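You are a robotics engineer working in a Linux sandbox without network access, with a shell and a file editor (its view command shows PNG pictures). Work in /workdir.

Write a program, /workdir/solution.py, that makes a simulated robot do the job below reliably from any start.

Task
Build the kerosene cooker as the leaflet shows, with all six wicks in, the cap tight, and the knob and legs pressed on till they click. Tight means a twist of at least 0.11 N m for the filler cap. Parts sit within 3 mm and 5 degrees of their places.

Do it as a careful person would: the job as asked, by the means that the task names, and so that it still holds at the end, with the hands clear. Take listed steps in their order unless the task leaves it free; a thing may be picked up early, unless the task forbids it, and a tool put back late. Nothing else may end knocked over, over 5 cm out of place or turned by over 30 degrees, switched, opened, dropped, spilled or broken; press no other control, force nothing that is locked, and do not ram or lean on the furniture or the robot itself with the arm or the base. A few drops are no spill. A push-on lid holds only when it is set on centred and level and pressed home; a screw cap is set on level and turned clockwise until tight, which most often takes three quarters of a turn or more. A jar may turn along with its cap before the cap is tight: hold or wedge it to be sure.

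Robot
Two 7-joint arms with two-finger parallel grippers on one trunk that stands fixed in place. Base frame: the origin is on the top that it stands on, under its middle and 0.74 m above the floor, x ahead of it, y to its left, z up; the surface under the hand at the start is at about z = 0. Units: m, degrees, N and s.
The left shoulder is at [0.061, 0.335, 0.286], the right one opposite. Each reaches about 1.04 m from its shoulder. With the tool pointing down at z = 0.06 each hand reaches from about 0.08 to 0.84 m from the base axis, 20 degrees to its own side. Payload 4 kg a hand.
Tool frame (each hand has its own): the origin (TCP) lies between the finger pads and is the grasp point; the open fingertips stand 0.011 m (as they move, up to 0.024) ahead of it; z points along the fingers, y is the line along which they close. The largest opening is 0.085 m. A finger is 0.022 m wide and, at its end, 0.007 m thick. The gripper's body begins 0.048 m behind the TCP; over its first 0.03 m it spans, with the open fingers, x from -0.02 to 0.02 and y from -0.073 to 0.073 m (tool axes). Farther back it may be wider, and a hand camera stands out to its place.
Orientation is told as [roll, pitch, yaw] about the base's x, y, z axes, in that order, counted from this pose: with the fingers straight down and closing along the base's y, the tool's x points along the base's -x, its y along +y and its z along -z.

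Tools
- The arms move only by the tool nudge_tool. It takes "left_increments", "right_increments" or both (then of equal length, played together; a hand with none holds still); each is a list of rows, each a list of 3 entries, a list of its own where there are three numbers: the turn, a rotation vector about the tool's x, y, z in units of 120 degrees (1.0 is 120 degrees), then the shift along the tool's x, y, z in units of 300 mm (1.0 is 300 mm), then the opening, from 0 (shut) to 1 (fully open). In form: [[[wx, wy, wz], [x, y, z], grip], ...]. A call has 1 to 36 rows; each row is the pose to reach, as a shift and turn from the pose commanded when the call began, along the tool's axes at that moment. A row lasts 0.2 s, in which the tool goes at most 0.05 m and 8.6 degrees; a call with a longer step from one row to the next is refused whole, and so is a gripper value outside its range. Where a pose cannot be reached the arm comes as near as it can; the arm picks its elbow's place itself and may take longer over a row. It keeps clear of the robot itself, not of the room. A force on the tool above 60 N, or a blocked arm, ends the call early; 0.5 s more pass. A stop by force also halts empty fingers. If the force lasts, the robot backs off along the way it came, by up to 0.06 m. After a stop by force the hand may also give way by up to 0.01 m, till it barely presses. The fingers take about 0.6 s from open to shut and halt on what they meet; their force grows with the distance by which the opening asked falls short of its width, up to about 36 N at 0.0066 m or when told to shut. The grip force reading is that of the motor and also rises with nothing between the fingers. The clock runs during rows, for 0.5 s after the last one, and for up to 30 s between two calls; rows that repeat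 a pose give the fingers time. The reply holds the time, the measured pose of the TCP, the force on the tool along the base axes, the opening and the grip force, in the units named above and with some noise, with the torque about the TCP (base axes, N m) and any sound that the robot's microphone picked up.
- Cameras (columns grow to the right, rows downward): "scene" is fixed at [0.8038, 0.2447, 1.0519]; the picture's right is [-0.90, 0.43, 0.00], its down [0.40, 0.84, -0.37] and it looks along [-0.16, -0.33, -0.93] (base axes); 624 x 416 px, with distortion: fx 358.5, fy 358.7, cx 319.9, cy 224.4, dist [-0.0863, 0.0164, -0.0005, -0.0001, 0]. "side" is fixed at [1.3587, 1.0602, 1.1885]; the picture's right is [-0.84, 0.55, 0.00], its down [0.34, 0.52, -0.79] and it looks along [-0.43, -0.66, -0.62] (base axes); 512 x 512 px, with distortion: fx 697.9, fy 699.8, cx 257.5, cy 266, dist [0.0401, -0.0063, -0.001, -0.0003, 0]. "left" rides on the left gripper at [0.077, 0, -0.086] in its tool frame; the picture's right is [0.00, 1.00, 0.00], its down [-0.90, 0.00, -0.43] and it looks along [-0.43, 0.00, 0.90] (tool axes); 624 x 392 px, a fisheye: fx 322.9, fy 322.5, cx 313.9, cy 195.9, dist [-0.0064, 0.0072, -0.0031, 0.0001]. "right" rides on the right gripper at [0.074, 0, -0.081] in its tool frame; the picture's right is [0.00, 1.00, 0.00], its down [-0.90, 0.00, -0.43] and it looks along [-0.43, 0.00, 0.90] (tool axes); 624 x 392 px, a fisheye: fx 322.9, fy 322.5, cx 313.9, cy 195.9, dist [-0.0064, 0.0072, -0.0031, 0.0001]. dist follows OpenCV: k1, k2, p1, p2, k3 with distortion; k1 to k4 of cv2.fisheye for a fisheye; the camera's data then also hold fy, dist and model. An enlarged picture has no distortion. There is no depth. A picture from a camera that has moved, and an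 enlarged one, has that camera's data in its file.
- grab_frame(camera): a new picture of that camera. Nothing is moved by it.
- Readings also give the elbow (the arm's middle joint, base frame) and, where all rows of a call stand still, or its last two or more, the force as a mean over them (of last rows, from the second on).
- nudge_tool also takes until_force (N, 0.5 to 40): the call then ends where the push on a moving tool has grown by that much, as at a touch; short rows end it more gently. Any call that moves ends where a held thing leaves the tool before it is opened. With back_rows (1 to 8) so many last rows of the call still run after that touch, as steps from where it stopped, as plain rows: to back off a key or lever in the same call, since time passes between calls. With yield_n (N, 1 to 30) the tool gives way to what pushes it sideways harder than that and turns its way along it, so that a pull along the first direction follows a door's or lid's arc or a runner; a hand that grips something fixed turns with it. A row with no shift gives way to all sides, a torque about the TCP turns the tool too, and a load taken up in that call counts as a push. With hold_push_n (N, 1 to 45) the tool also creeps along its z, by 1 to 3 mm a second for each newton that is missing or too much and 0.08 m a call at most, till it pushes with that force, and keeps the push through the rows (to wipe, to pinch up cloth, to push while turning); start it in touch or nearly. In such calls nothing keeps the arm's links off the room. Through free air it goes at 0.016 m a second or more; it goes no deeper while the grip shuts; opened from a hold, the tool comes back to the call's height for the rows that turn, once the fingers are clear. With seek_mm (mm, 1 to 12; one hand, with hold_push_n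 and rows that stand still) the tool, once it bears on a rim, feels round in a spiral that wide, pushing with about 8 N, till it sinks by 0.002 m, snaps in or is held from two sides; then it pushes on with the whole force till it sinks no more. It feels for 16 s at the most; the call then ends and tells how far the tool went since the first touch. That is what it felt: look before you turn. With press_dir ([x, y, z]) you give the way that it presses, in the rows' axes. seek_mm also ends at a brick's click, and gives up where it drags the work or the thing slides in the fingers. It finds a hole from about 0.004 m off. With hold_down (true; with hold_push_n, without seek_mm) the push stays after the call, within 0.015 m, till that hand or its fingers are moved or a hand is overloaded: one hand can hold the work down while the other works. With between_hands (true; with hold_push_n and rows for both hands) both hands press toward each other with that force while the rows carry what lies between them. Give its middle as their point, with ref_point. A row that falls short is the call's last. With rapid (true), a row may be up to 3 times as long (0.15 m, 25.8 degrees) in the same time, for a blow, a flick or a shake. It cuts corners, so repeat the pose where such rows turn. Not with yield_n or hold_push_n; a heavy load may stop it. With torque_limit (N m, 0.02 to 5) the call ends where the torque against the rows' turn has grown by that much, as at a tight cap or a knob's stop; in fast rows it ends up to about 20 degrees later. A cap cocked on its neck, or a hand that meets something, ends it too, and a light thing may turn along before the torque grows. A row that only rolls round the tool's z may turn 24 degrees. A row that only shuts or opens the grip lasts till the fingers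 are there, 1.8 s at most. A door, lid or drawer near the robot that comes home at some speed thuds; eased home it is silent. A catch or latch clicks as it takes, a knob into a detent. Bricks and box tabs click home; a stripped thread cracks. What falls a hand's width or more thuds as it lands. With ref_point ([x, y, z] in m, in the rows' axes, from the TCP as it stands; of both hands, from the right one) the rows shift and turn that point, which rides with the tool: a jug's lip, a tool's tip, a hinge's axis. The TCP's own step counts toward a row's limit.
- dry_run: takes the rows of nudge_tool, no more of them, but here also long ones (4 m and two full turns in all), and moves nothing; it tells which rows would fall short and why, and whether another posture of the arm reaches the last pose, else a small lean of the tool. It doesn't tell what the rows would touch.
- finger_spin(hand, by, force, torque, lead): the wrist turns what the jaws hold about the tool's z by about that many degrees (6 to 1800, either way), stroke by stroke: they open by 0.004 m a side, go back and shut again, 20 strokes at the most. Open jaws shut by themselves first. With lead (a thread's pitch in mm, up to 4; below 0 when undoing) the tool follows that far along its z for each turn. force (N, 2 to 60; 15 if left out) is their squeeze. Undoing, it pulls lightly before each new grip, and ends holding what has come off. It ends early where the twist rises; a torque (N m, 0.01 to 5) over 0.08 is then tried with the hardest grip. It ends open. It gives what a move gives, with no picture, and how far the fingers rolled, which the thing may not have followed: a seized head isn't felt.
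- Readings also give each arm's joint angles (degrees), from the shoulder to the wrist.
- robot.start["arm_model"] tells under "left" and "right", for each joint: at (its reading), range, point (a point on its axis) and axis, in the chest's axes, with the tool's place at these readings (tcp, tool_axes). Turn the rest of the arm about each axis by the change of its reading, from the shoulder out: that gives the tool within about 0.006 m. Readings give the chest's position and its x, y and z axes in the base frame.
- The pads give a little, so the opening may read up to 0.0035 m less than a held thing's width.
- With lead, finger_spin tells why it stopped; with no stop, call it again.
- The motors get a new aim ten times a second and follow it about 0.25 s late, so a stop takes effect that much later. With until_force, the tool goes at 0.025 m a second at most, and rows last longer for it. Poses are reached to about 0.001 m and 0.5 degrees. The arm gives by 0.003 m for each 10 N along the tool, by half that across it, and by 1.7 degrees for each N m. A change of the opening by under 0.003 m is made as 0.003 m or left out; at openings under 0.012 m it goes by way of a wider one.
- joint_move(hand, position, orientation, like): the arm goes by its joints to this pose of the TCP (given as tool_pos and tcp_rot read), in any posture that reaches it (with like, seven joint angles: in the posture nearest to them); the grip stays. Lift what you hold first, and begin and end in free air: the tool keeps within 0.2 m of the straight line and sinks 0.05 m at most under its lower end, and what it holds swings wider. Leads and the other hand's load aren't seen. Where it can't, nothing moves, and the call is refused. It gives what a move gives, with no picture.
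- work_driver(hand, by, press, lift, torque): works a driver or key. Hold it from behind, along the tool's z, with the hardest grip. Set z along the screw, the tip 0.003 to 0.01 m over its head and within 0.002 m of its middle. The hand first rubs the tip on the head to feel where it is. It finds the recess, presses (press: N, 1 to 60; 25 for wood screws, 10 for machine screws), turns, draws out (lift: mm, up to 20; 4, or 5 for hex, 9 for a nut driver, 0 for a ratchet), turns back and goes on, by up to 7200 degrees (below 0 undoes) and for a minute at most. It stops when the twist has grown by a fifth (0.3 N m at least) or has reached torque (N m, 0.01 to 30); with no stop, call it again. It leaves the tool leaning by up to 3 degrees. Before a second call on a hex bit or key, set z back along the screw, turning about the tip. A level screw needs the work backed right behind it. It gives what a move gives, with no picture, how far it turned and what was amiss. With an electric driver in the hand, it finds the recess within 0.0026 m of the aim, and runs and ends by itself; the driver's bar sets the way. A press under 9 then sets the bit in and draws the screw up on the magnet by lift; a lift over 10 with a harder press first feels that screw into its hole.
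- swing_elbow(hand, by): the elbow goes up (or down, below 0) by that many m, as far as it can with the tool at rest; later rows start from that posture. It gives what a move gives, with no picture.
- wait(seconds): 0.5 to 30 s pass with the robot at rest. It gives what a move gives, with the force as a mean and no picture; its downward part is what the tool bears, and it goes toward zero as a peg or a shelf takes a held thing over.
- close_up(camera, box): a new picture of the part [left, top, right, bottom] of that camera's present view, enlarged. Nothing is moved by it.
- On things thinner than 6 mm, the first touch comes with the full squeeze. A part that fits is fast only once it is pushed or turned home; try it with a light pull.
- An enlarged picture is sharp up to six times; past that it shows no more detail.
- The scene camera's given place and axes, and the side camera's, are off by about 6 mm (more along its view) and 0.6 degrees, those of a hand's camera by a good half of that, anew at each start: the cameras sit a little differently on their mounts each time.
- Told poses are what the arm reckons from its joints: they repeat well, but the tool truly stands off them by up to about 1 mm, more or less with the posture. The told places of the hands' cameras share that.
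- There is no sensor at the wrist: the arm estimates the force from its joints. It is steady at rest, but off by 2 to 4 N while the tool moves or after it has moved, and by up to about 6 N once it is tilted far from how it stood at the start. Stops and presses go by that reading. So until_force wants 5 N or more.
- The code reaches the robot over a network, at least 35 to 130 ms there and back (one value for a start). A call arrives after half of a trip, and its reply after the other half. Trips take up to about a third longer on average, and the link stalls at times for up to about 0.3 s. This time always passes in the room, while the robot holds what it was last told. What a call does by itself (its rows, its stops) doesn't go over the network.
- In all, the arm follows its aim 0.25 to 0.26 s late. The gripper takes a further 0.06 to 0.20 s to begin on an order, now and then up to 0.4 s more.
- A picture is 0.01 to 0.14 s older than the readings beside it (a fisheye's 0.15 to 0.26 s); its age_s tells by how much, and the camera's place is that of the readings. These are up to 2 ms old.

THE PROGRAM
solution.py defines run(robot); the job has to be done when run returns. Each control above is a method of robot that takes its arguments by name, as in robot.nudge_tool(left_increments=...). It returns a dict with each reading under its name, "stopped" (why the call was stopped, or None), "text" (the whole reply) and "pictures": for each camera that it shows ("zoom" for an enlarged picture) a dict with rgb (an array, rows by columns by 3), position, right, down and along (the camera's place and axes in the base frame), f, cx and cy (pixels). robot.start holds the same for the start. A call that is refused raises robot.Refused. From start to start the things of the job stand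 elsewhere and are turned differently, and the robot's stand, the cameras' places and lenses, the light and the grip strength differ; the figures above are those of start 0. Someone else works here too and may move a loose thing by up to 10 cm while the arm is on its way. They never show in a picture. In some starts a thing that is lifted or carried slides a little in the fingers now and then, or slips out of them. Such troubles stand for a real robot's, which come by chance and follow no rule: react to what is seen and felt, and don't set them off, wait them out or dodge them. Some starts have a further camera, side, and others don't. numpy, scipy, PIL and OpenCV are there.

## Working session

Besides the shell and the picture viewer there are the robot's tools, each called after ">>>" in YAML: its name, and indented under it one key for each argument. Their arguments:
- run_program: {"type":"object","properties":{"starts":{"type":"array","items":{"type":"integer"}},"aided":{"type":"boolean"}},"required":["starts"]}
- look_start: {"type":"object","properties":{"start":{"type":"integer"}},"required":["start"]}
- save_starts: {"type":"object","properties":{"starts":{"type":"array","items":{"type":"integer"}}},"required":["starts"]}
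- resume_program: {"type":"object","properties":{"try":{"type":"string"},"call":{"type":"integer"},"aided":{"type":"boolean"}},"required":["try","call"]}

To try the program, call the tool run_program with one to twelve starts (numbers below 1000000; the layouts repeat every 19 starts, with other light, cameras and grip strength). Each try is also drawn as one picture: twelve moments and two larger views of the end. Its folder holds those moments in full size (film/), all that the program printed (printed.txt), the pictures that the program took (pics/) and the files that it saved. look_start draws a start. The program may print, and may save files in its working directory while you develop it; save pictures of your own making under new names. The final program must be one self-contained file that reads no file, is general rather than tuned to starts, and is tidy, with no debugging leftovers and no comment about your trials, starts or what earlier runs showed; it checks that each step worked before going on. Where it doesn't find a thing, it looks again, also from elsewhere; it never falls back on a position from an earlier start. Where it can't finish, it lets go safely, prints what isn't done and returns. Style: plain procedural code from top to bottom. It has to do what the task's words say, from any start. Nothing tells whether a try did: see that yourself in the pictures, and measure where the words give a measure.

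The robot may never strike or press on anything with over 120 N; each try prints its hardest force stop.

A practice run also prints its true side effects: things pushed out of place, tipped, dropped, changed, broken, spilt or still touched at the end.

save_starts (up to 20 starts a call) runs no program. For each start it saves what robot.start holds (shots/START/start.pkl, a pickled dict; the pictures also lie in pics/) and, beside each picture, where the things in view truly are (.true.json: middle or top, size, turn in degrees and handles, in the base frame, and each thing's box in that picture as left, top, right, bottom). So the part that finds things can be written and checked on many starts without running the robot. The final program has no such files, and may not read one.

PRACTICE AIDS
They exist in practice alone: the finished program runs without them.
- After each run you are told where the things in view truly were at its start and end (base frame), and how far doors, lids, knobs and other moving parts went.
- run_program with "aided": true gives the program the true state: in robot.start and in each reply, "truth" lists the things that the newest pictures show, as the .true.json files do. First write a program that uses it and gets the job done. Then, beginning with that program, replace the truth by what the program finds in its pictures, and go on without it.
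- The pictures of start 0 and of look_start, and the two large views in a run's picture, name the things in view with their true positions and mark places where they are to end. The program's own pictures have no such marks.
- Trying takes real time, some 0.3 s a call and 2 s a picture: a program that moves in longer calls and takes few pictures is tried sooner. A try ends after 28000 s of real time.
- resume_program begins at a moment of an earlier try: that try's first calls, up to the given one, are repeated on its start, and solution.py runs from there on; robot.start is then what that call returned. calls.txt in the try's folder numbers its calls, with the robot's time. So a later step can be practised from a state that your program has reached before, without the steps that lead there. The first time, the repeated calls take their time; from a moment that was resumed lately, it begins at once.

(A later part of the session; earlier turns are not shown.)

```bash
cd /workdir/dev; cat build.py; cat rnd.py; cat dbg.py
```

```text
import glob,sys,re
def source(debug=True,extra=()):
    txt=''.join(open(f).read() for f in sorted(glob.glob('/workdir/dev/src/*.py')))
    if not debug:
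        txt=''.join(l for l in txt.splitlines(True) if not l.rstrip().endswith('#DBG'))
    else:
        txt+='\n'+open('/workdir/dev/dbg.py').read()
    for f in extra: txt+='\n'+open(f).read()
    return txt
def load():
    import types
    m=types.ModuleType('sol'); src=source(); open('/tmp/sol_dev.py','w').write(src); exec(compile(src,'/tmp/sol_dev.py','exec'),m.__dict__); return m
if __name__=='__main__':
    a=sys.argv[1:]
    if a[:1]==['final']: open('/workdir/solution.py','w').write(source(False).rstrip()+'\n')
    else: open('/workdir/solution.py','w').write(source(True,a))
    compile(open('/workdir/solution.py').read(),'solution.py','exec')
import build,sys,time,glob,pickle; M=build.load(); globals().update(M.__dict__)
M.note=lambda *a: None
NOM={'small sleeve':('right',110,-95),'wide sleeve':('right',-10,85),'shield':('right',-15,-75),'spreader':('right',120,10),'cap':('right',130,105),'ring':('left',-45,-30),'knob':('left',50,120)}
def layout(seed):
    rng=np.random.default_rng(seed)
    n=rng.choice([0,1,2,4,5,9,11,13,15,16,17,18])
    st=pickle.load(open('/workdir/shots/%s/start.pkl'%n,'rb')); set_up(SimpleNamespace(start=st)); del S.robot
    th=pickle.load(open('/workdir/dev/things_%s.pkl'%n,'rb'))
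    G=np.eye(4)
    if n!=1 and rng.random()<.3:
        c=pose((0.45,0,0)); G=c@turn_z(rng.uniform(-35,35))@inverse(c)
    th={k:(kind,G@T) for k,(kind,T) in th.items() if k not in NOM}
    th['tank']=('tank',th['tank'][1]@turn_z(rng.uniform(0,360)))
    S.things=th
    fr={}
    for h,row,sg in (('right','leg',1),('left','wick',-1)):
        B=th[h+' board'][1]; c=np.mean([T[:3,3] for k,(kind,T) in th.items() if kind==row],axis=0)
        fr[h]=max((B@turn_z(a) for a in (0,180)),key=lambda U:-sg*apply(inverse(U),c)[0])
    for k in ('shield','wide sleeve','ring','small sleeve','spreader','cap','knob'):
        h,x,y=NOM[k]; f=SHAPES[k]
        for _ in range(500):
            d=rng.normal(0,18,2)
            if rng.random()<.4: d+=polar(rng.uniform(30,250 if f.radius<.02 else 110),rng.uniform(0,360))
            p=np.array([x,y])+d
            if p[0]>175 or abs(p[1])>195 or p[0]<-165: continue
            out=np.abs(p)-(150,140); ax=int(out[1]>out[0]); o=out[ax]; foot={'spreader':20.5,'ring':77}.get(k,f.radius*1000)
            E=fr[h]@pose((*p*MM,0))@turn_z([0 if p[0]>0 else 180,90 if p[1]>0 else -90][ax])
            u=rng.random(); lie=pose(UP*f.radius)@turn_z(rng.uniform(0,360))@turn_y(90)@pose(-UP*f.height/2)
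            if o<0: T=E@pose(UP*.009)@turn_z(rng.uniform(0,360))
            elif k in('cap','knob','small sleeve') and o>np.hypot(f.radius,f.height/2)*1000*.9 and u<.7: T=E@(lie if u<.5 or k=='small sleeve' else end_for_end(k,np.eye(4)))
            elif o>f.radius*1000: T=E@turn_z(rng.uniform(0,360))
            elif o<foot*.6 and k!='ring':
                a=np.degrees(np.arcsin(9/(foot+o)))*(1.0 if k!='spreader' else 1.1); T=E@turn_y(a); T=shifted(T,-UP*apply(T,SURFACES[k])[:,2].min())
            else: continue
            mine=apply(T,SURFACES[k]); cl=obstacles(); cl=cl[cl[:,2]>.0095]
            if any(np.linalg.norm((T-U)[:2,3])<max(SHAPES[kk].radius,f.radius) for kk,U in th.values() if kk not in('board','leaflet')): continue
            if np.linalg.norm(mine[::3,None,:2]-cl[::2,:2],axis=2).min()<.010: continue
            if min(np.linalg.norm(T[:2,3]-S.shoulder[hh][:2]) for hh in HANDS)>.83: continue
            th[k]=(k,T); break
        else: return layout(seed+100000)
    return n
def fake_take(name,plan): S.log.append('%s:aside(%d)'%(name,tilt_of(plan.goal))); S.things[name]=(S.things[name][0],plan.goal)
M.take=fake_take; M.put_down=lambda *a: None
def trial(seed):
    n=layout(seed); S.log=[]; bad=[]; t=time.time()
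    for job in STEPS:
        for _ in range(5):
            T=S.things[job.name][1]; plan=plan_mount(job,T)
            if plan: break
            try: M.set_aside(job.name,lambda T: plan_mount(job,T))
            except Trouble as e: bad.append('%s %s'%(job.name,fmt(T)[:-10])); break
        else: bad.append(job.name+' loop')
        S.things[job.name]=(job.kind,seat_of(job))
    return n,bad,S.log,time.time()-t
if __name__=='__main__':
    for seed in (range(int(sys.argv[1]),int(sys.argv[2])) if sys.argv[1]!='-' else map(int,sys.argv[2:])):
        n,bad,log,t=trial(seed); print(seed,'base',n,'BAD' if bad else 'ok',bad,log,'%.0fs'%t,flush=True)
np.set_printoptions(suppress=True, linewidth=200, legacy='1.25')
def overlay(view, items, scale=1, others=()):
    im=cv2.resize(np.clip(view.rgb[...,::-1],0,255).astype(np.uint8),None,fx=scale,fy=scale,interpolation=cv2.INTER_CUBIC)
    for kind,T in items:
        f=SHAPES[kind]
        P=apply(T,outline(kind,T,eye_pose(view)[:3,3],max(f.radius,f.height/2)/10)[0]); P=P[in_sight(view,P,others)]
        for u,v in (project(view,P)+.5)*scale-.5:
            cv2.circle(im,(int(u*16),int(v*16)),16,(255,0,255),-1,cv2.LINE_AA,4)
    return im
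def fmt(T):
    return '[%.1f %.1f %.1f] tilt %.1f hd %.0f yaw %.1f'%(*(T[:3,3]*1000),tilt_of(T),heading(T[:3,2]),heading(T[:3,0]))
import pickle as _pk, time as _tm
_T0=_tm.time(); _VIEWS=[]; _N=[0]; _LOG=[]; _FIRST=[True]
def note(*a):
    line=' '.join(str(round(float(x),3)) if isinstance(x,(float,np.floating)) else str(x) for x in a)
    line='[%d t%.0f r%.0f v%d] '%(_N[0],getattr(S,'reading',{}).get('time',0),_tm.time()-_T0,len(_VIEWS)-1)+line
    if hasattr(S,'robot'):
        open('notes.txt','a').write(line+'\n')
    else: print(line)
def trace(name,arguments,reply):
    _N[0]+=1
    with open('state.pkl','ab') as f: _pk.dump((_N[0]-1,_pk.dumps({k:v for k,v in S.__dict__.items() if k not in('robot','reading') and (k!='lens' or _N[0]==1 or _FIRST[0])})),f)
    _FIRST[0]=False
    h=arguments.get('hand') or next((k[:-11] for k in arguments if k.endswith('_increments')),None)
    if name in('close_up','grab_frame'): return
    h=h or 'left'
    opts={k:v for k,v in arguments.items() if not k.endswith('_increments') and k not in('like','orientation','position')}
    extra=[l for l in reply['text'].split('\n') if not l.startswith(('time','left_','right_','chest','left joints','right joints'))]
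    T=tool_pose(h)
    open('trace.txt','a').write('%d t%.1f %s %s n%d %s p%s rot%s F%s M%s w%.1f g%.0f j7 %.0f sw %.0f %s\n'%(_N[0],reply['time'],name,h,len(arguments.get(h+'_increments',[])),opts,np.round(T[:3,3]*1000,1),reply[h+'_tcp_rot'],reply[h+'_wrist_force'],reply[h+'_wrist_torque'],reply[h+'_gripper_width']*1000,reply[h+'_finger_force'],joints_of(h)[6],swivel_of(h),extra))
def keep_view(view):
    d=dict(view.__dict__); d['rgb']=view.rgb.astype(np.uint8); d['maps']={}
    d['things']=dict(S.things); d['held']={k:dict(v.__dict__) for k,v in S.held.items()}; d['mount_error']=dict(S.mount_error); d['truth']=S.reading.get('truth'); d['call']=_N[0]
    _VIEWS.append(1)
    with open('views.pkl','ab') as f: _pk.dump(d,f)
def load_views(run):
    out=[]
    with open(run+'/views.pkl','rb') as f:
        while True:
            try: d=_pk.load(f)
            except EOFError: return out
            d['rgb']=d['rgb'].astype(np.float32); out.append(SimpleNamespace(**d))

def restore(robot,run,call):
    """state as it was when call+1 was made"""
    S.robot,S.reading=robot,dict(robot.start); _N[0]=call
    import os; S.shunned=[]; S.bumps=0
    if os.path.exists('/workdir/runs/'+run+'/state.pkl'):
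        with open('/workdir/runs/'+run+'/state.pkl','rb') as f:
            while True:
                try: n,d=_pk.load(f)
                except EOFError: break
                if n>call: break
                S.__dict__.update(_pk.loads(d))
    else:
        st=_pk.load(open('/workdir/shots/%s/start.pkl'%run.split('start')[1],'rb'))
        set_up(SimpleNamespace(start=st)); S.robot,S.reading=robot,dict(robot.start)
        v=[v for v in load_views('/workdir/runs/'+run) if v.call<=call][-1]
        S.things=v.things; S.held={k:SimpleNamespace(**h) for k,h in v.held.items()}; S.mount_error=v.mount_error
        S.opening={h:0 if h in S.held else width_of(h) for h in HANDS}
```

```bash
cd /workdir/dev; cat src/10_head.py src/20_shapes.py src/30_vision.py
```

```text
"""Builds the kerosene cooker in the leaflet's order: knob and cap, six wicks, small sleeve, wide
sleeve, flame spreader, heat shield, three legs, pan ring.

Every thing has a small outline model. It is found by matching that outline to the edges in the
cameras' pictures, measured again just before it is gripped, once more in the fingers, and a last
time in its place. Poses are 4 x 4 matrices in the base frame; a thing's own frame lies in the
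middle of its foot, with z along its axis.
"""
from types import SimpleNamespace

import cv2
import numpy as np
from scipy.optimize import least_squares
from scipy.spatial.transform import Rotation

MM = 0.001
HANDS = ("left", "right")
UP = np.array([0.0, 0.0, 1.0])
BOARD_TOP = 9 * MM

S = SimpleNamespace()


class Trouble(Exception):
    """A step that cannot be carried out as things stand."""


    """Something turned out otherwise than planned; the step is planned anew."""


# ---------------------------------------------------------------- poses

def unit(v):
    return v / (np.linalg.norm(v, axis=-1, keepdims=True) + 1e-12)


def pose(position=(0, 0, 0), turn=None):
    T = np.eye(4)
    T[:3, 3] = position
    if turn is not None:
        T[:3, :3] = turn
    return T


def turn_by(rotvec):
    return pose(turn=Rotation.from_rotvec(rotvec).as_matrix())


def turn_z(degrees):
    c, s = np.cos(np.radians(degrees)), np.sin(np.radians(degrees))
    return np.array([[c, -s, 0, 0], [s, c, 0, 0], [0, 0, 1, 0], [0, 0, 0, 1.0]])


def turn_y(degrees):
    c, s = np.cos(np.radians(degrees)), np.sin(np.radians(degrees))
    return np.array([[c, 0, s, 0], [0, 1, 0, 0], [-s, 0, c, 0], [0, 0, 0, 1.0]])


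def inverse(T):
    return pose(-T[:3, :3].T @ T[:3, 3], T[:3, :3].T)


def apply(T, points):
    return np.asarray(points) @ T[:3, :3].T + T[:3, 3]


def shifted(T, by):
    return pose(T[:3, 3] + by, T[:3, :3])


def rotvec_of(T):
    return Rotation.from_matrix(T[:3, :3]).as_rotvec()


def angle_between(a, b):
    return np.degrees(np.arccos(np.clip(unit(a) @ unit(b), -1, 1)))


def turn_between(A, B):
    return np.degrees(np.arccos(np.clip((np.sum(A[:3, :3] * B[:3, :3]) - 1) / 2, -1, 1)))


def tilt_of(T):
    return angle_between(T[:3, 2], UP)


def heading(v):
    return np.degrees(np.arctan2(v[1], v[0]))


def polar(radius, degrees):
    return radius * np.cos(np.radians(degrees)), radius * np.sin(np.radians(degrees))


def grid(centre, reach, step):
    steps = np.arange(-round(reach / step), round(reach / step) + 1) * step
    return np.stack(np.meshgrid(centre[0] + steps, centre[1] + steps), axis=-1).reshape(-1, 2)


DOWN = turn_y(180)


# ---------------------------------------------------------------- the things' shapes, in mm

def shape(radius, height, circles=(), walls=(), solids=(), lines=(), colour=None, face=(), grain=0.15):
    """circles: (r, z, x, y) edges; walls: (r, z0, z1, x, y) cylinders whose sides show;
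    solids: (r_in, r_out, z0, z1, x, y) tubes that hide and obstruct; lines: straight edges;
    face: points that should show the named colour; grain: how far ribs make the edges stray."""
    def table(rows, width):
        return np.array([list(row) + [0] * (width - len(row)) for row in rows], float).reshape(-1, width) * MM
    return SimpleNamespace(radius=radius * MM, height=height * MM, circles=table(circles, 4),
                           walls=table(walls, 5), solids=table(solids, 6), lines=table(lines, 6),
                           colour=colour, face=table(face, 3), grain=grain * MM)


def around(radius, z, count):
    return [(*polar(radius, 360 * k / count), z) for k in range(count)]


def polygon(corners):
    return [(*a, *b) for a, b in zip(corners, corners[1:] + corners[:1])]


def tube_shape(outer, inner, height, colour=None, face=()):
    return shape(outer, height, [(outer, height), (inner + 0.5, height), (outer, 0), (inner + 0.5, 0)],
                 [(outer, 0, height)], [(inner, outer, 0, height)], colour=colour, face=face)


TUBES = [polar(34, 30 + 60 * k) for k in range(6)]
SOCKETS = [polar(85, 60 + 120 * k) for k in range(3)]
NECK = polar(85, 0)
SPINDLE = polar(85, 120)
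FINS = (0, 120, 240)
TANK_LEVELS = ((103, 55), (56, 61.5), (42.7, 67.5), (20.7, 79.5))

SHAPES = {
    "tank": shape(
        105, 87,
        [(100, 55), (105, 50), (54.6, 61), (41, 67), (18.5, 79), (9.1, 65, *NECK), (6.3, 65, *NECK),
         (2.8, 73.2, *SPINDLE)]
        + [(r, z, *at) for at in TUBES for r, z in ((6.8, 87), (4.6, 85.6))]
        + [(r, 71.1, *at) for at in SOCKETS for r in (10.5, 8)],
        [(4, 56, 71.5, *SPINDLE), (9.1, 56, 65, *NECK)],
        [(0, 105, 0, 50), (0, 100, 50, 55), (0, 56, 55, 60), (0, 42.7, 60, 66), (0, 20.7, 66, 77.5),
         (0, 9.1, 55, 65, *NECK), (0, 4, 55, 72, *SPINDLE)]
        + [(5.7, 6.8, 66, 87, *at) for at in TUBES] + [(0, 10.5, 55, 71, *at) for at in SOCKETS],
        colour="green", face=around(68, 55, 12)),
    "board": shape(205, 9, lines=polygon([(150, 140, 9), (-150, 140, 9), (-150, -140, 9), (150, -140, 9)]),
                   colour="bright", face=[(x, y, 9) for x in (-135, 0, 135) for y in (-125, 0, 125)]),
    "leaflet": shape(270, 253, lines=polygon([(0, 215, 0), (0, -215, 0), (-160, -215, 253), (-160, 215, 253)]),
                     colour="white", face=[(-160 * k, y, 253 * k) for k in (0.04, 0.35, 0.65, 0.9)
                                           for y in (-205, -100, 0, 100, 205)]),
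    "cap": shape(13.1, 17, [(12, 17.1), (13, 16.1), (13.1, 0), (9.6, 0)], [(13.1, 0, 16)],
                 [(9.6, 13.1, 0, 16), (0, 13.1, 14, 16)], colour="red", face=around(6, 12, 3) + around(6, 5, 3),
                 grain=0.28),
    "knob": shape(11.5, 18, [(10.5, 18.1), (11.5, 17), (11.6, 0), (4.8, 0)], [(11.5, 0, 17)],
                  [(0, 11.4, 0, 17)], colour="white", face=around(4, 11, 5), grain=0.28),
    "wick": shape(4, 40, [(2.93, 40), (3.92, 38.9), (3.92, 0.8)], [(3.92, 1, 39)], [(0, 3.9, 0.8, 39)],
                  colour="white", face=around(1.2, 40, 3)),
    "small sleeve": tube_shape(24.45, 21.5, 65),
    "wide sleeve": tube_shape(46.55, 43.6, 75),
    "spreader": shape(29, 26, [(6, 26.1), (7.45, 24.6), (28.5, 10.1), (28.9, 7.3), (20.5, 0)], [(7.45, 11, 24.5)],
                      [(0, 29, 7, 9.7), (0, 20.5, 0, 7), (0, 7.4, 10, 24.5)]),
    "shield": tube_shape(60.2, 57.4, 100, colour="dark", face=around(59, 80, 8)),
    "leg": shape(6, 121, [(1.9, 121), (5.75, 108), (5.9, 0.6)], [(6, 1, 108), (3.3, 109, 118.5)],
                 [(0, 6, 0.8, 108), (0, 3.3, 108, 119)]),
    "ring": shape(
        96, 27, [(77.9, 4), (64, 4), (63.9, 0)] + [(r, 4, *at) for at in SOCKETS for r in (11, 4.4)],
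        solids=[(64.1, 77.5, 0, 4.6)] + [(4.8, 10.8, 0, 4.6, *at) for at in SOCKETS]
        + [(0, 3, 4, 27, *polar(r, fin)) for fin in FINS for r in range(39, 76, 5)],
        lines=[(*apply(turn_z(fin), (37, y, 26.8)), *apply(turn_z(fin), (76, y, 26.8)))
               for fin in FINS for y in (-2.7, 2.7)],
        colour="dark", face=around(70, 4, 12)),
    "cap bore": shape(9.6, 17, [(9.6, 0)]),
    "knob bore": shape(4.8, 18, [(4.8, 0)]),
    "wick holder": shape(7.5, 16, [(7.5, 16), (5.2, 16), (7.5, 0)], [(7.5, 0, 16)], [(5.2, 7.5, 0, 16)]),
    "leg holder": shape(10, 25, [(10, 25), (7.4, 25), (10, 0)], [(10, 0, 25)], [(7.4, 10, 0, 25)]),
}
ROWS = {"wick": 40 * (np.arange(6) - 2.5), "leg": 70 * (np.arange(3) - 1.0)}
SHAPES["wick row"] = shape(
    45, 40, [(r, z, 0, y) for y in ROWS["wick"] for r, z in ((3.8, 40), (7.5, 16))],
    [(r, z0, z1, 0, y) for y in ROWS["wick"] for r, z0, z1 in ((4, 16, 40), (7.5, 0, 16))],
    [(0, 7.5, 0, 16, 0, y) for y in ROWS["wick"]])
SHAPES["leg row"] = shape(
    45, 40, [(r, z, 0, y) for y in ROWS["leg"] for r, z in ((6, 108), (10, 25))],
    [(r, z0, z1, 0, y) for y in ROWS["leg"] for r, z0, z1 in ((6, 25, 108), (10, 0, 25))],
    [(0, 10, 0, 25, 0, y) for y in ROWS["leg"]])


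def middle_of(kind, T):
    return apply(T, (0, 0, SHAPES[kind].height / 2))


def end_for_end(kind, T):
    return T @ pose(UP * SHAPES[kind].height) @ turn_y(180)


def size_of(kind):
    return np.hypot(SHAPES[kind].radius, SHAPES[kind].height / 2)


def finger_tip(width):
    """How far the fingertips stand ahead of the tool's origin at this opening."""
    return np.sqrt(0.05715 ** 2 - (width / 2 - 0.0049) ** 2) - 0.0328


def with_mirror_images(boxes):
    return np.array(boxes + [(x0, -y1, z0, x1, -y0, z1) for x0, y0, z0, x1, y1, z1 in boxes])


def hand_boxes(width):
    """The gripper as boxes (low corner, high corner) in the tool frame."""
    half, tip = width / 2 / MM, finger_tip(width) / MM
    finger = [(-11, half, tip - 38, 11, half + 7.5, tip),
              (-8, half + 7, tip - 40, 8, half + 13.5, tip - 6),
              (-16, half - 1, tip - 56, 16, half + 32, tip - 38)]
    body = [(-23, -min(half + 49, 77), tip - 72, 23, min(half + 49, 77), tip - 54),
            (-23, -77, -100, 23, 77, tip - 72),
            (-56, -17, -123, -28, 17, -82),
            (30, -17, -125, 100, 17, -77),
            (-41, -41, -200, 41, 41, -97),
            (30, -51, -166, 80, 51, -137),
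            (-49, -49, -355, 49, 49, -200)]
    return np.vstack([with_mirror_images(finger), body]).reshape(-1, 2, 3) * MM


def finger_screen(width):
    """The boxes, in the tool frame, that hide things from the hand's own camera."""
    half, tip = width / 2 / MM, finger_tip(width) / MM
    finger = [(-11.3, half, tip - 38, 11.3, half + 7.5, tip), (-8, half + 7, tip - 40, 8, half + 13.5, tip - 6),
              (-15, half + 1, tip - 50, 15, half + 17, tip - 38), (-8, half + 15, -70, 8, half + 32, tip - 44),
              (-20, min(half, 25), -70, 20, half + 17, tip - 50), (-8, half + 30, -70, 8, half + 49, tip - 54),
              (-20, 0, -100, 20, 70, -54)]
    return with_mirror_images(finger).reshape(-1, 2, 3) * MM


def outline(kind, T, eye, spacing, fewest=8):
    """Points and tangents, in the thing's own frame, of the edges that it shows to an eye."""
    form = SHAPES[kind]
    eye = apply(inverse(T), eye)
    points, tangents = [], []
    for r, z, x, y in form.circles:
        count = int(np.clip(2 * np.pi * r / spacing, fewest, 72))
        a = (np.arange(count) + 0.5) * 2 * np.pi / count
        points.append(np.c_[x + r * np.cos(a), y + r * np.sin(a), np.full(count, z)])
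        tangents.append(np.c_[-np.sin(a), np.cos(a), np.zeros(count)])
    lines = list(form.lines)
    for r, z0, z1, x, y in form.walls:
        away = np.hypot(eye[0] - x, eye[1] - y)
        if away > 1.5 * r:
            for side in (-1, 1):
                dx, dy = polar(r, heading(eye[:2] - (x, y)) + side * np.degrees(np.arccos(r / away)))
                lines.append(np.array([x + dx, y + dy, z0, x + dx, y + dy, z1]))
    for line in lines:
        run = line[3:] - line[:3]
        count = int(min(np.linalg.norm(np.cross(run, unit(eye - line[:3]))) / spacing, 36))
        points.append(line[:3] + run * ((np.arange(count) + 0.5) / max(count, 1))[:, None])
        tangents.append(np.tile(unit(run), (count, 1)))
    points, tangents = np.vstack(points), np.vstack(tangents)
    free = ~behind_solids(points, eye, form.solids, 0.35 * MM)
    return points[free], tangents[free]


def behind_solids(points, eye, solids, shrink):
    """Which points are hidden from the eye by upright tubes (all in one frame)."""
    inner, outer, z0, z1, x, y = solids.T[:, :, None]
    ray = eye - points
    rise = np.where(np.abs(ray[:, 2]) < 1e-9, 1e-9, ray[:, 2])
    a, b = (z0 + shrink - points[:, 2]) / rise, (z1 - shrink - points[:, 2]) / rise
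    enter, leave = np.maximum(np.minimum(a, b), 0), np.minimum(np.maximum(a, b), 1)
    dx, dy = points[:, 0] - x, points[:, 1] - y
    nearest = -(dx * ray[:, 0] + dy * ray[:, 1]) / (ray[:, 0] ** 2 + ray[:, 1] ** 2 + 1e-12)
    radii = [np.hypot(dx + t * ray[:, 0], dy + t * ray[:, 1])
             for t in (np.clip(nearest, enter, leave), enter, leave)]
    hollow = (inner > 0) & (np.maximum(radii[1], radii[2]) < inner + shrink)
    return ((enter < leave) & (radii[0] < outer - shrink) & ~hollow).any(axis=0)


def behind_boxes(points, eye, boxes):
    ray = eye - points
    ray = np.where(np.abs(ray) < 1e-9, 1e-9, ray)
    a, b = (boxes[:, None, 0] - points) / ray, (boxes[:, None, 1] - points) / ray
    enter, leave = np.minimum(a, b).max(axis=2), np.maximum(a, b).min(axis=2)
    return (np.maximum(enter, 0) < np.minimum(leave, 1)).any(axis=0)


# ---------------------------------------------------------------- reading pictures

def camera_pose(picture):
    u, _, v = np.linalg.svd(np.c_[picture["right"], picture["down"], picture["along"]])
    return pose(picture["position"], u @ v)


def make_view(camera, picture, tool=None, width=None):
    rgb = picture["rgb"].astype(np.float32)
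    told = camera_pose(picture) if tool is None else tool @ S.mount[camera]
    return SimpleNamespace(camera=camera, told=told, f=picture["f"], rgb=rgb, maps={},
                           centre=np.array([picture["cx"], picture["cy"]]), tool=tool, width=width)


def eye_pose(view):
    return view.told @ S.mount_error[view.camera]


def project(view, points):
    local = apply(inverse(eye_pose(view)), points)
    return local[..., :2] / np.maximum(local[..., 2:], 1e-3) * view.f + view.centre


def pixel_size(view, point):
    return max(apply(inverse(eye_pose(view)), point)[2], 0.02) / view.f


def sample(image, pixels):
    pixels = np.asarray(pixels, np.float32)
    return cv2.remap(image, pixels[..., 0], pixels[..., 1], cv2.INTER_LINEAR, borderMode=cv2.BORDER_CONSTANT)


def gradients(view, blur):
    """Colour gradients along columns and rows, as a share of the brightness nearby."""
    blur = 2 ** (round(2 * np.log2(max(blur, 1))) / 2)
    if blur not in view.maps:
        smooth = cv2.GaussianBlur(view.rgb, (0, 0), blur)
        size = int(12 * blur) | 1
        level = cv2.blur(cv2.blur(smooth, (size, size)), (size, size)) + 20
        view.maps[blur] = [cv2.Sobel(smooth, -1, dx, 1 - dx) * (blur / 8) / level for dx in (1, 0)]
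    return view.maps[blur]


def edge_field(view, blur):
    """Per pixel: how surely an edge runs there, times (cos, sin) of twice its normal's angle."""
    key = ("edges", round(2 * np.log2(max(blur, 1))))
    if key not in view.maps:
        gx, gy = gradients(view, blur / 1.4)
        xx, yy, xy = (gx * gx).sum(axis=2), (gy * gy).sum(axis=2), (gx * gy).sum(axis=2)
        field = np.dstack([xx - yy, 2 * xy]) / (xx + yy + 0.07 ** 2)[..., None]
        view.maps[key] = cv2.GaussianBlur(field, (0, 0), max(blur / 2, 0.5))
    return view.maps[key]


def colour_field(view, colour):
    """Per pixel: how well it shows a colour, from 0 to 1, judged against the rest of the picture."""
    if colour not in view.maps:
        log = np.log(cv2.GaussianBlur(view.rgb, (0, 0), 1) + 10)
        r, g, b = np.moveaxis(log - np.median(log[::4, ::4], axis=(0, 1)), 2, 0)
        amount = {"red": (r - 2 * g + b - 0.15) / 0.3, "green": (g - r - 0.15) / 0.25,
                  "white": np.minimum((b - 0.1) / 0.3, (b - r + 0.02) / 0.12), "bright": (r - 0.02) / 0.15,
                  "dark": (-r - 0.25) / 0.35}[colour]
        view.maps[colour] = np.clip(amount, 0, 1)
    return view.maps[colour]


def in_sight(view, points, others=()):
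    """Which points lie in the picture and are hidden neither by the fingers nor by other things."""
    eye = eye_pose(view)[:3, 3]
    pixels = project(view, points)
    free = ((pixels > 3) & (pixels < np.array(view.rgb.shape[1::-1]) - 4)).all(axis=1)
    if view.tool is not None:
        to_tool = inverse(view.tool)
        free &= ~behind_boxes(apply(to_tool, points), apply(to_tool, eye), finger_screen(view.width))
    for kind, T in others:
        to_thing = inverse(T)
        free &= ~behind_solids(apply(to_thing, points), apply(to_thing, eye), SHAPES[kind].solids, 0.1 * MM)
    return free


def edge_normals(view, T, points, tangents):
    pixels = project(view, apply(T, points))
    along = unit(project(view, apply(T, points + 0.2 * MM * tangents)) - pixels)
    return pixels, np.c_[-along[:, 1], along[:, 0]]


def scan(kind, views, stances, spots, step):
    """Scores, about 0 to 1, for a thing in each stance (a pose at x = y = 0) on each spot (x, y)."""
    form = SHAPES[kind]
    spacing = max(form.radius, form.height / 2) / 5
    scores = np.zeros((len(stances), len(spots)))
    tiles = np.unique(np.floor((spots - spots.min(axis=0)) / max(0.1, 40 * step)), axis=0, return_inverse=True)[1]
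    for tile in range(tiles.max() + 1):
        chosen = tiles.ravel() == tile
        centre = np.append(spots[chosen].mean(axis=0), 0)
        offsets = np.c_[spots[chosen], np.zeros(chosen.sum())] - centre
        for view in views:
            eye = eye_pose(view)
            to_eye = inverse(eye)
            moved = (offsets @ eye[:3, :3]).astype(np.float32)[:, None]
            field = edge_field(view, step / 2 / pixel_size(view, centre))

            def look_up(image, points):
                local = apply(to_eye, points).astype(np.float32) + moved
                depth = np.float32(view.f) / np.maximum(local[..., 2], 1e-3)
                return cv2.remap(image, local[..., 0] * depth + np.float32(view.centre[0]),
                                 local[..., 1] * depth + np.float32(view.centre[1]), cv2.INTER_LINEAR)

            for k, stance in enumerate(stances):
                T = shifted(stance, centre)
                points, tangents = outline(kind, T, eye[:3, 3], spacing)
                if len(points) < 4:
                    continue
                nx, ny = edge_normals(view, T, points, tangents)[1].T
                wanted = np.c_[nx * nx - ny * ny, 2 * nx * ny].astype(np.float32).ravel()
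                score = look_up(field, apply(T, points)).reshape(len(offsets), -1) @ wanted / len(points)
                if form.colour:
                    shade = look_up(colour_field(view, form.colour), apply(T, form.face)).mean(axis=1)
                    score = score * (0.5 + 0.5 * shade) + 0.15 * shade
                scores[k, chosen] += score / len(views)
    return scores


def best_matches(kind, views, stances, spots, step, count=1, apart=0.0):
    """The best-scoring (score, pose) pairs; with apart, no two of them nearer than that."""
    scores = scan(kind, views, stances, spots, step)
    found = []
    for _ in range(count):
        k, i = np.unravel_index(scores.argmax(), scores.shape)
        found.append((scores[k, i], shifted(stances[k], (*spots[i], 0))))
        near = np.linalg.norm(spots - spots[i], axis=1) < max(apart, 3 * step)
        scores[slice(None) if apart else k, near] = -1
    return found


def match_edges(kind, T, view, scale, others):
    """Pairs each visible outline point with the nearest clear edge across it."""
    form = SHAPES[kind]
    points, tangents = outline(kind, T, eye_pose(view)[:3, 3], max(form.radius, form.height / 2) / 16, 20)
    free = in_sight(view, apply(T, points), others)
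    points, tangents = points[free], tangents[free]
    if len(points) < 6:
        return None
    pixels, normals = edge_normals(view, T, points, tangents)
    blur = max(scale / pixel_size(view, middle_of(kind, T)), 1)
    reach = np.linspace(-5, 5, 21) * blur
    line = pixels[:, None] + normals[:, None] * reach[:, None]
    gx, gy = (sample(g, line) for g in gradients(view, blur))
    nx, ny = normals.T[:, :, None, None]
    across, along = np.linalg.norm(gx * nx + gy * ny, axis=2), np.linalg.norm(gx * ny - gy * nx, axis=2)
    before, here, after = across[:, :-2], across[:, 1:-1], across[:, 2:]
    sure = (here >= before) * (here > after) * (here > 1.8 * along[:, 1:-1]) * here ** 2 / (here ** 2 + 0.035 ** 2)
    row, best = np.arange(len(points)), (sure * np.exp(-(reach[1:-1] / blur) ** 2 / 18)).argmax(axis=1)
    before, here, after = before[row, best], here[row, best], after[row, best]
    offset = reach[best + 1] + blur / 4 * np.clip((after - before) / (2 * here - before - after + 1e-9), -1, 1)
    return SimpleNamespace(view=view, points=points, normals=normals, edges=pixels + normals * offset[:, None],
                           offset=offset, sure=sure[row, best], blur=blur)


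def fit(kind, start, views, spread, frame=None, others=(), coarse=0.8 * MM):
    """Moves a thing's outline onto the pictures' edges. spread tells how far the start pose may be
    off, in mm along and degrees about the axes of frame. Of several views each may be a little out
    of place itself. Returns the pose and the share of its outline that lies on an edge."""
    frame = pose(middle_of(kind, start), start[:3, :3]) if frame is None else frame
    in_frame = inverse(frame) @ start
    spread = np.array(spread) * np.repeat([MM, np.radians(1)], 3)
    plays = [eye_pose(view)[:3, :2] * MM * (len(views) > 1) for view in views]

    def moved(x):
        T = frame @ pose(x[:3] * spread[:3]) @ turn_by(x[3:6] * spread[3:]) @ in_frame
        return T, [shifted(T, play @ shift) for play, shift in zip(plays, x[6:].reshape(-1, 2))]

    def match_all(x, scale):
        return [match_edges(kind, T, view, scale, others) for T, view in zip(moved(x)[1], views)]

    def misses(x, matches):
        return np.concatenate([((project(m.view, apply(T, m.points)) - m.edges) * m.normals).sum(axis=1)
                               for T, m in zip(moved(x)[1], matches) if m])

    finest = min(pixel_size(view, middle_of(kind, start)) for view in views)
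    scales = [coarse / 2 ** k for k in range(6) if coarse / 2 ** k > 1.3 * finest] + [finest]
    x = np.zeros(6 + 2 * len(views))
    ones = np.eye(len(x))
    for scale in np.repeat(scales, 3):
        matches = match_all(x, scale)
        if not any(matches):
            return start, 0.0
        blur = np.concatenate([np.full(len(m.sure), m.blur) for m in matches if m])
        worth = np.concatenate([m.sure * min(1, 60 / len(m.sure)) / (0.7 * m.blur) ** 2 for m in matches if m])
        miss = misses(x, matches)
        slope = np.stack([(misses(x + 1e-3 * e, matches) - miss) / 1e-3 for e in ones], axis=1)
        change = np.zeros(len(x))
        for width in (4, 2.5, 1.6, 1.6):
            weight = worth / (1 + ((miss + slope @ change) / (width * blur)) ** 2) ** 2
            change = -np.linalg.solve(slope.T * weight @ slope + ones, slope.T * weight @ miss + x)
        x += change
    hits = [m.sure * np.exp(-(m.offset / (1.6 * m.blur)) ** 2) for m in match_all(x, SHAPES[kind].grain) if m]
    return moved(x)[0], float(sum(map(np.sum, hits)) / max(sum(map(len, hits)), 20))
```

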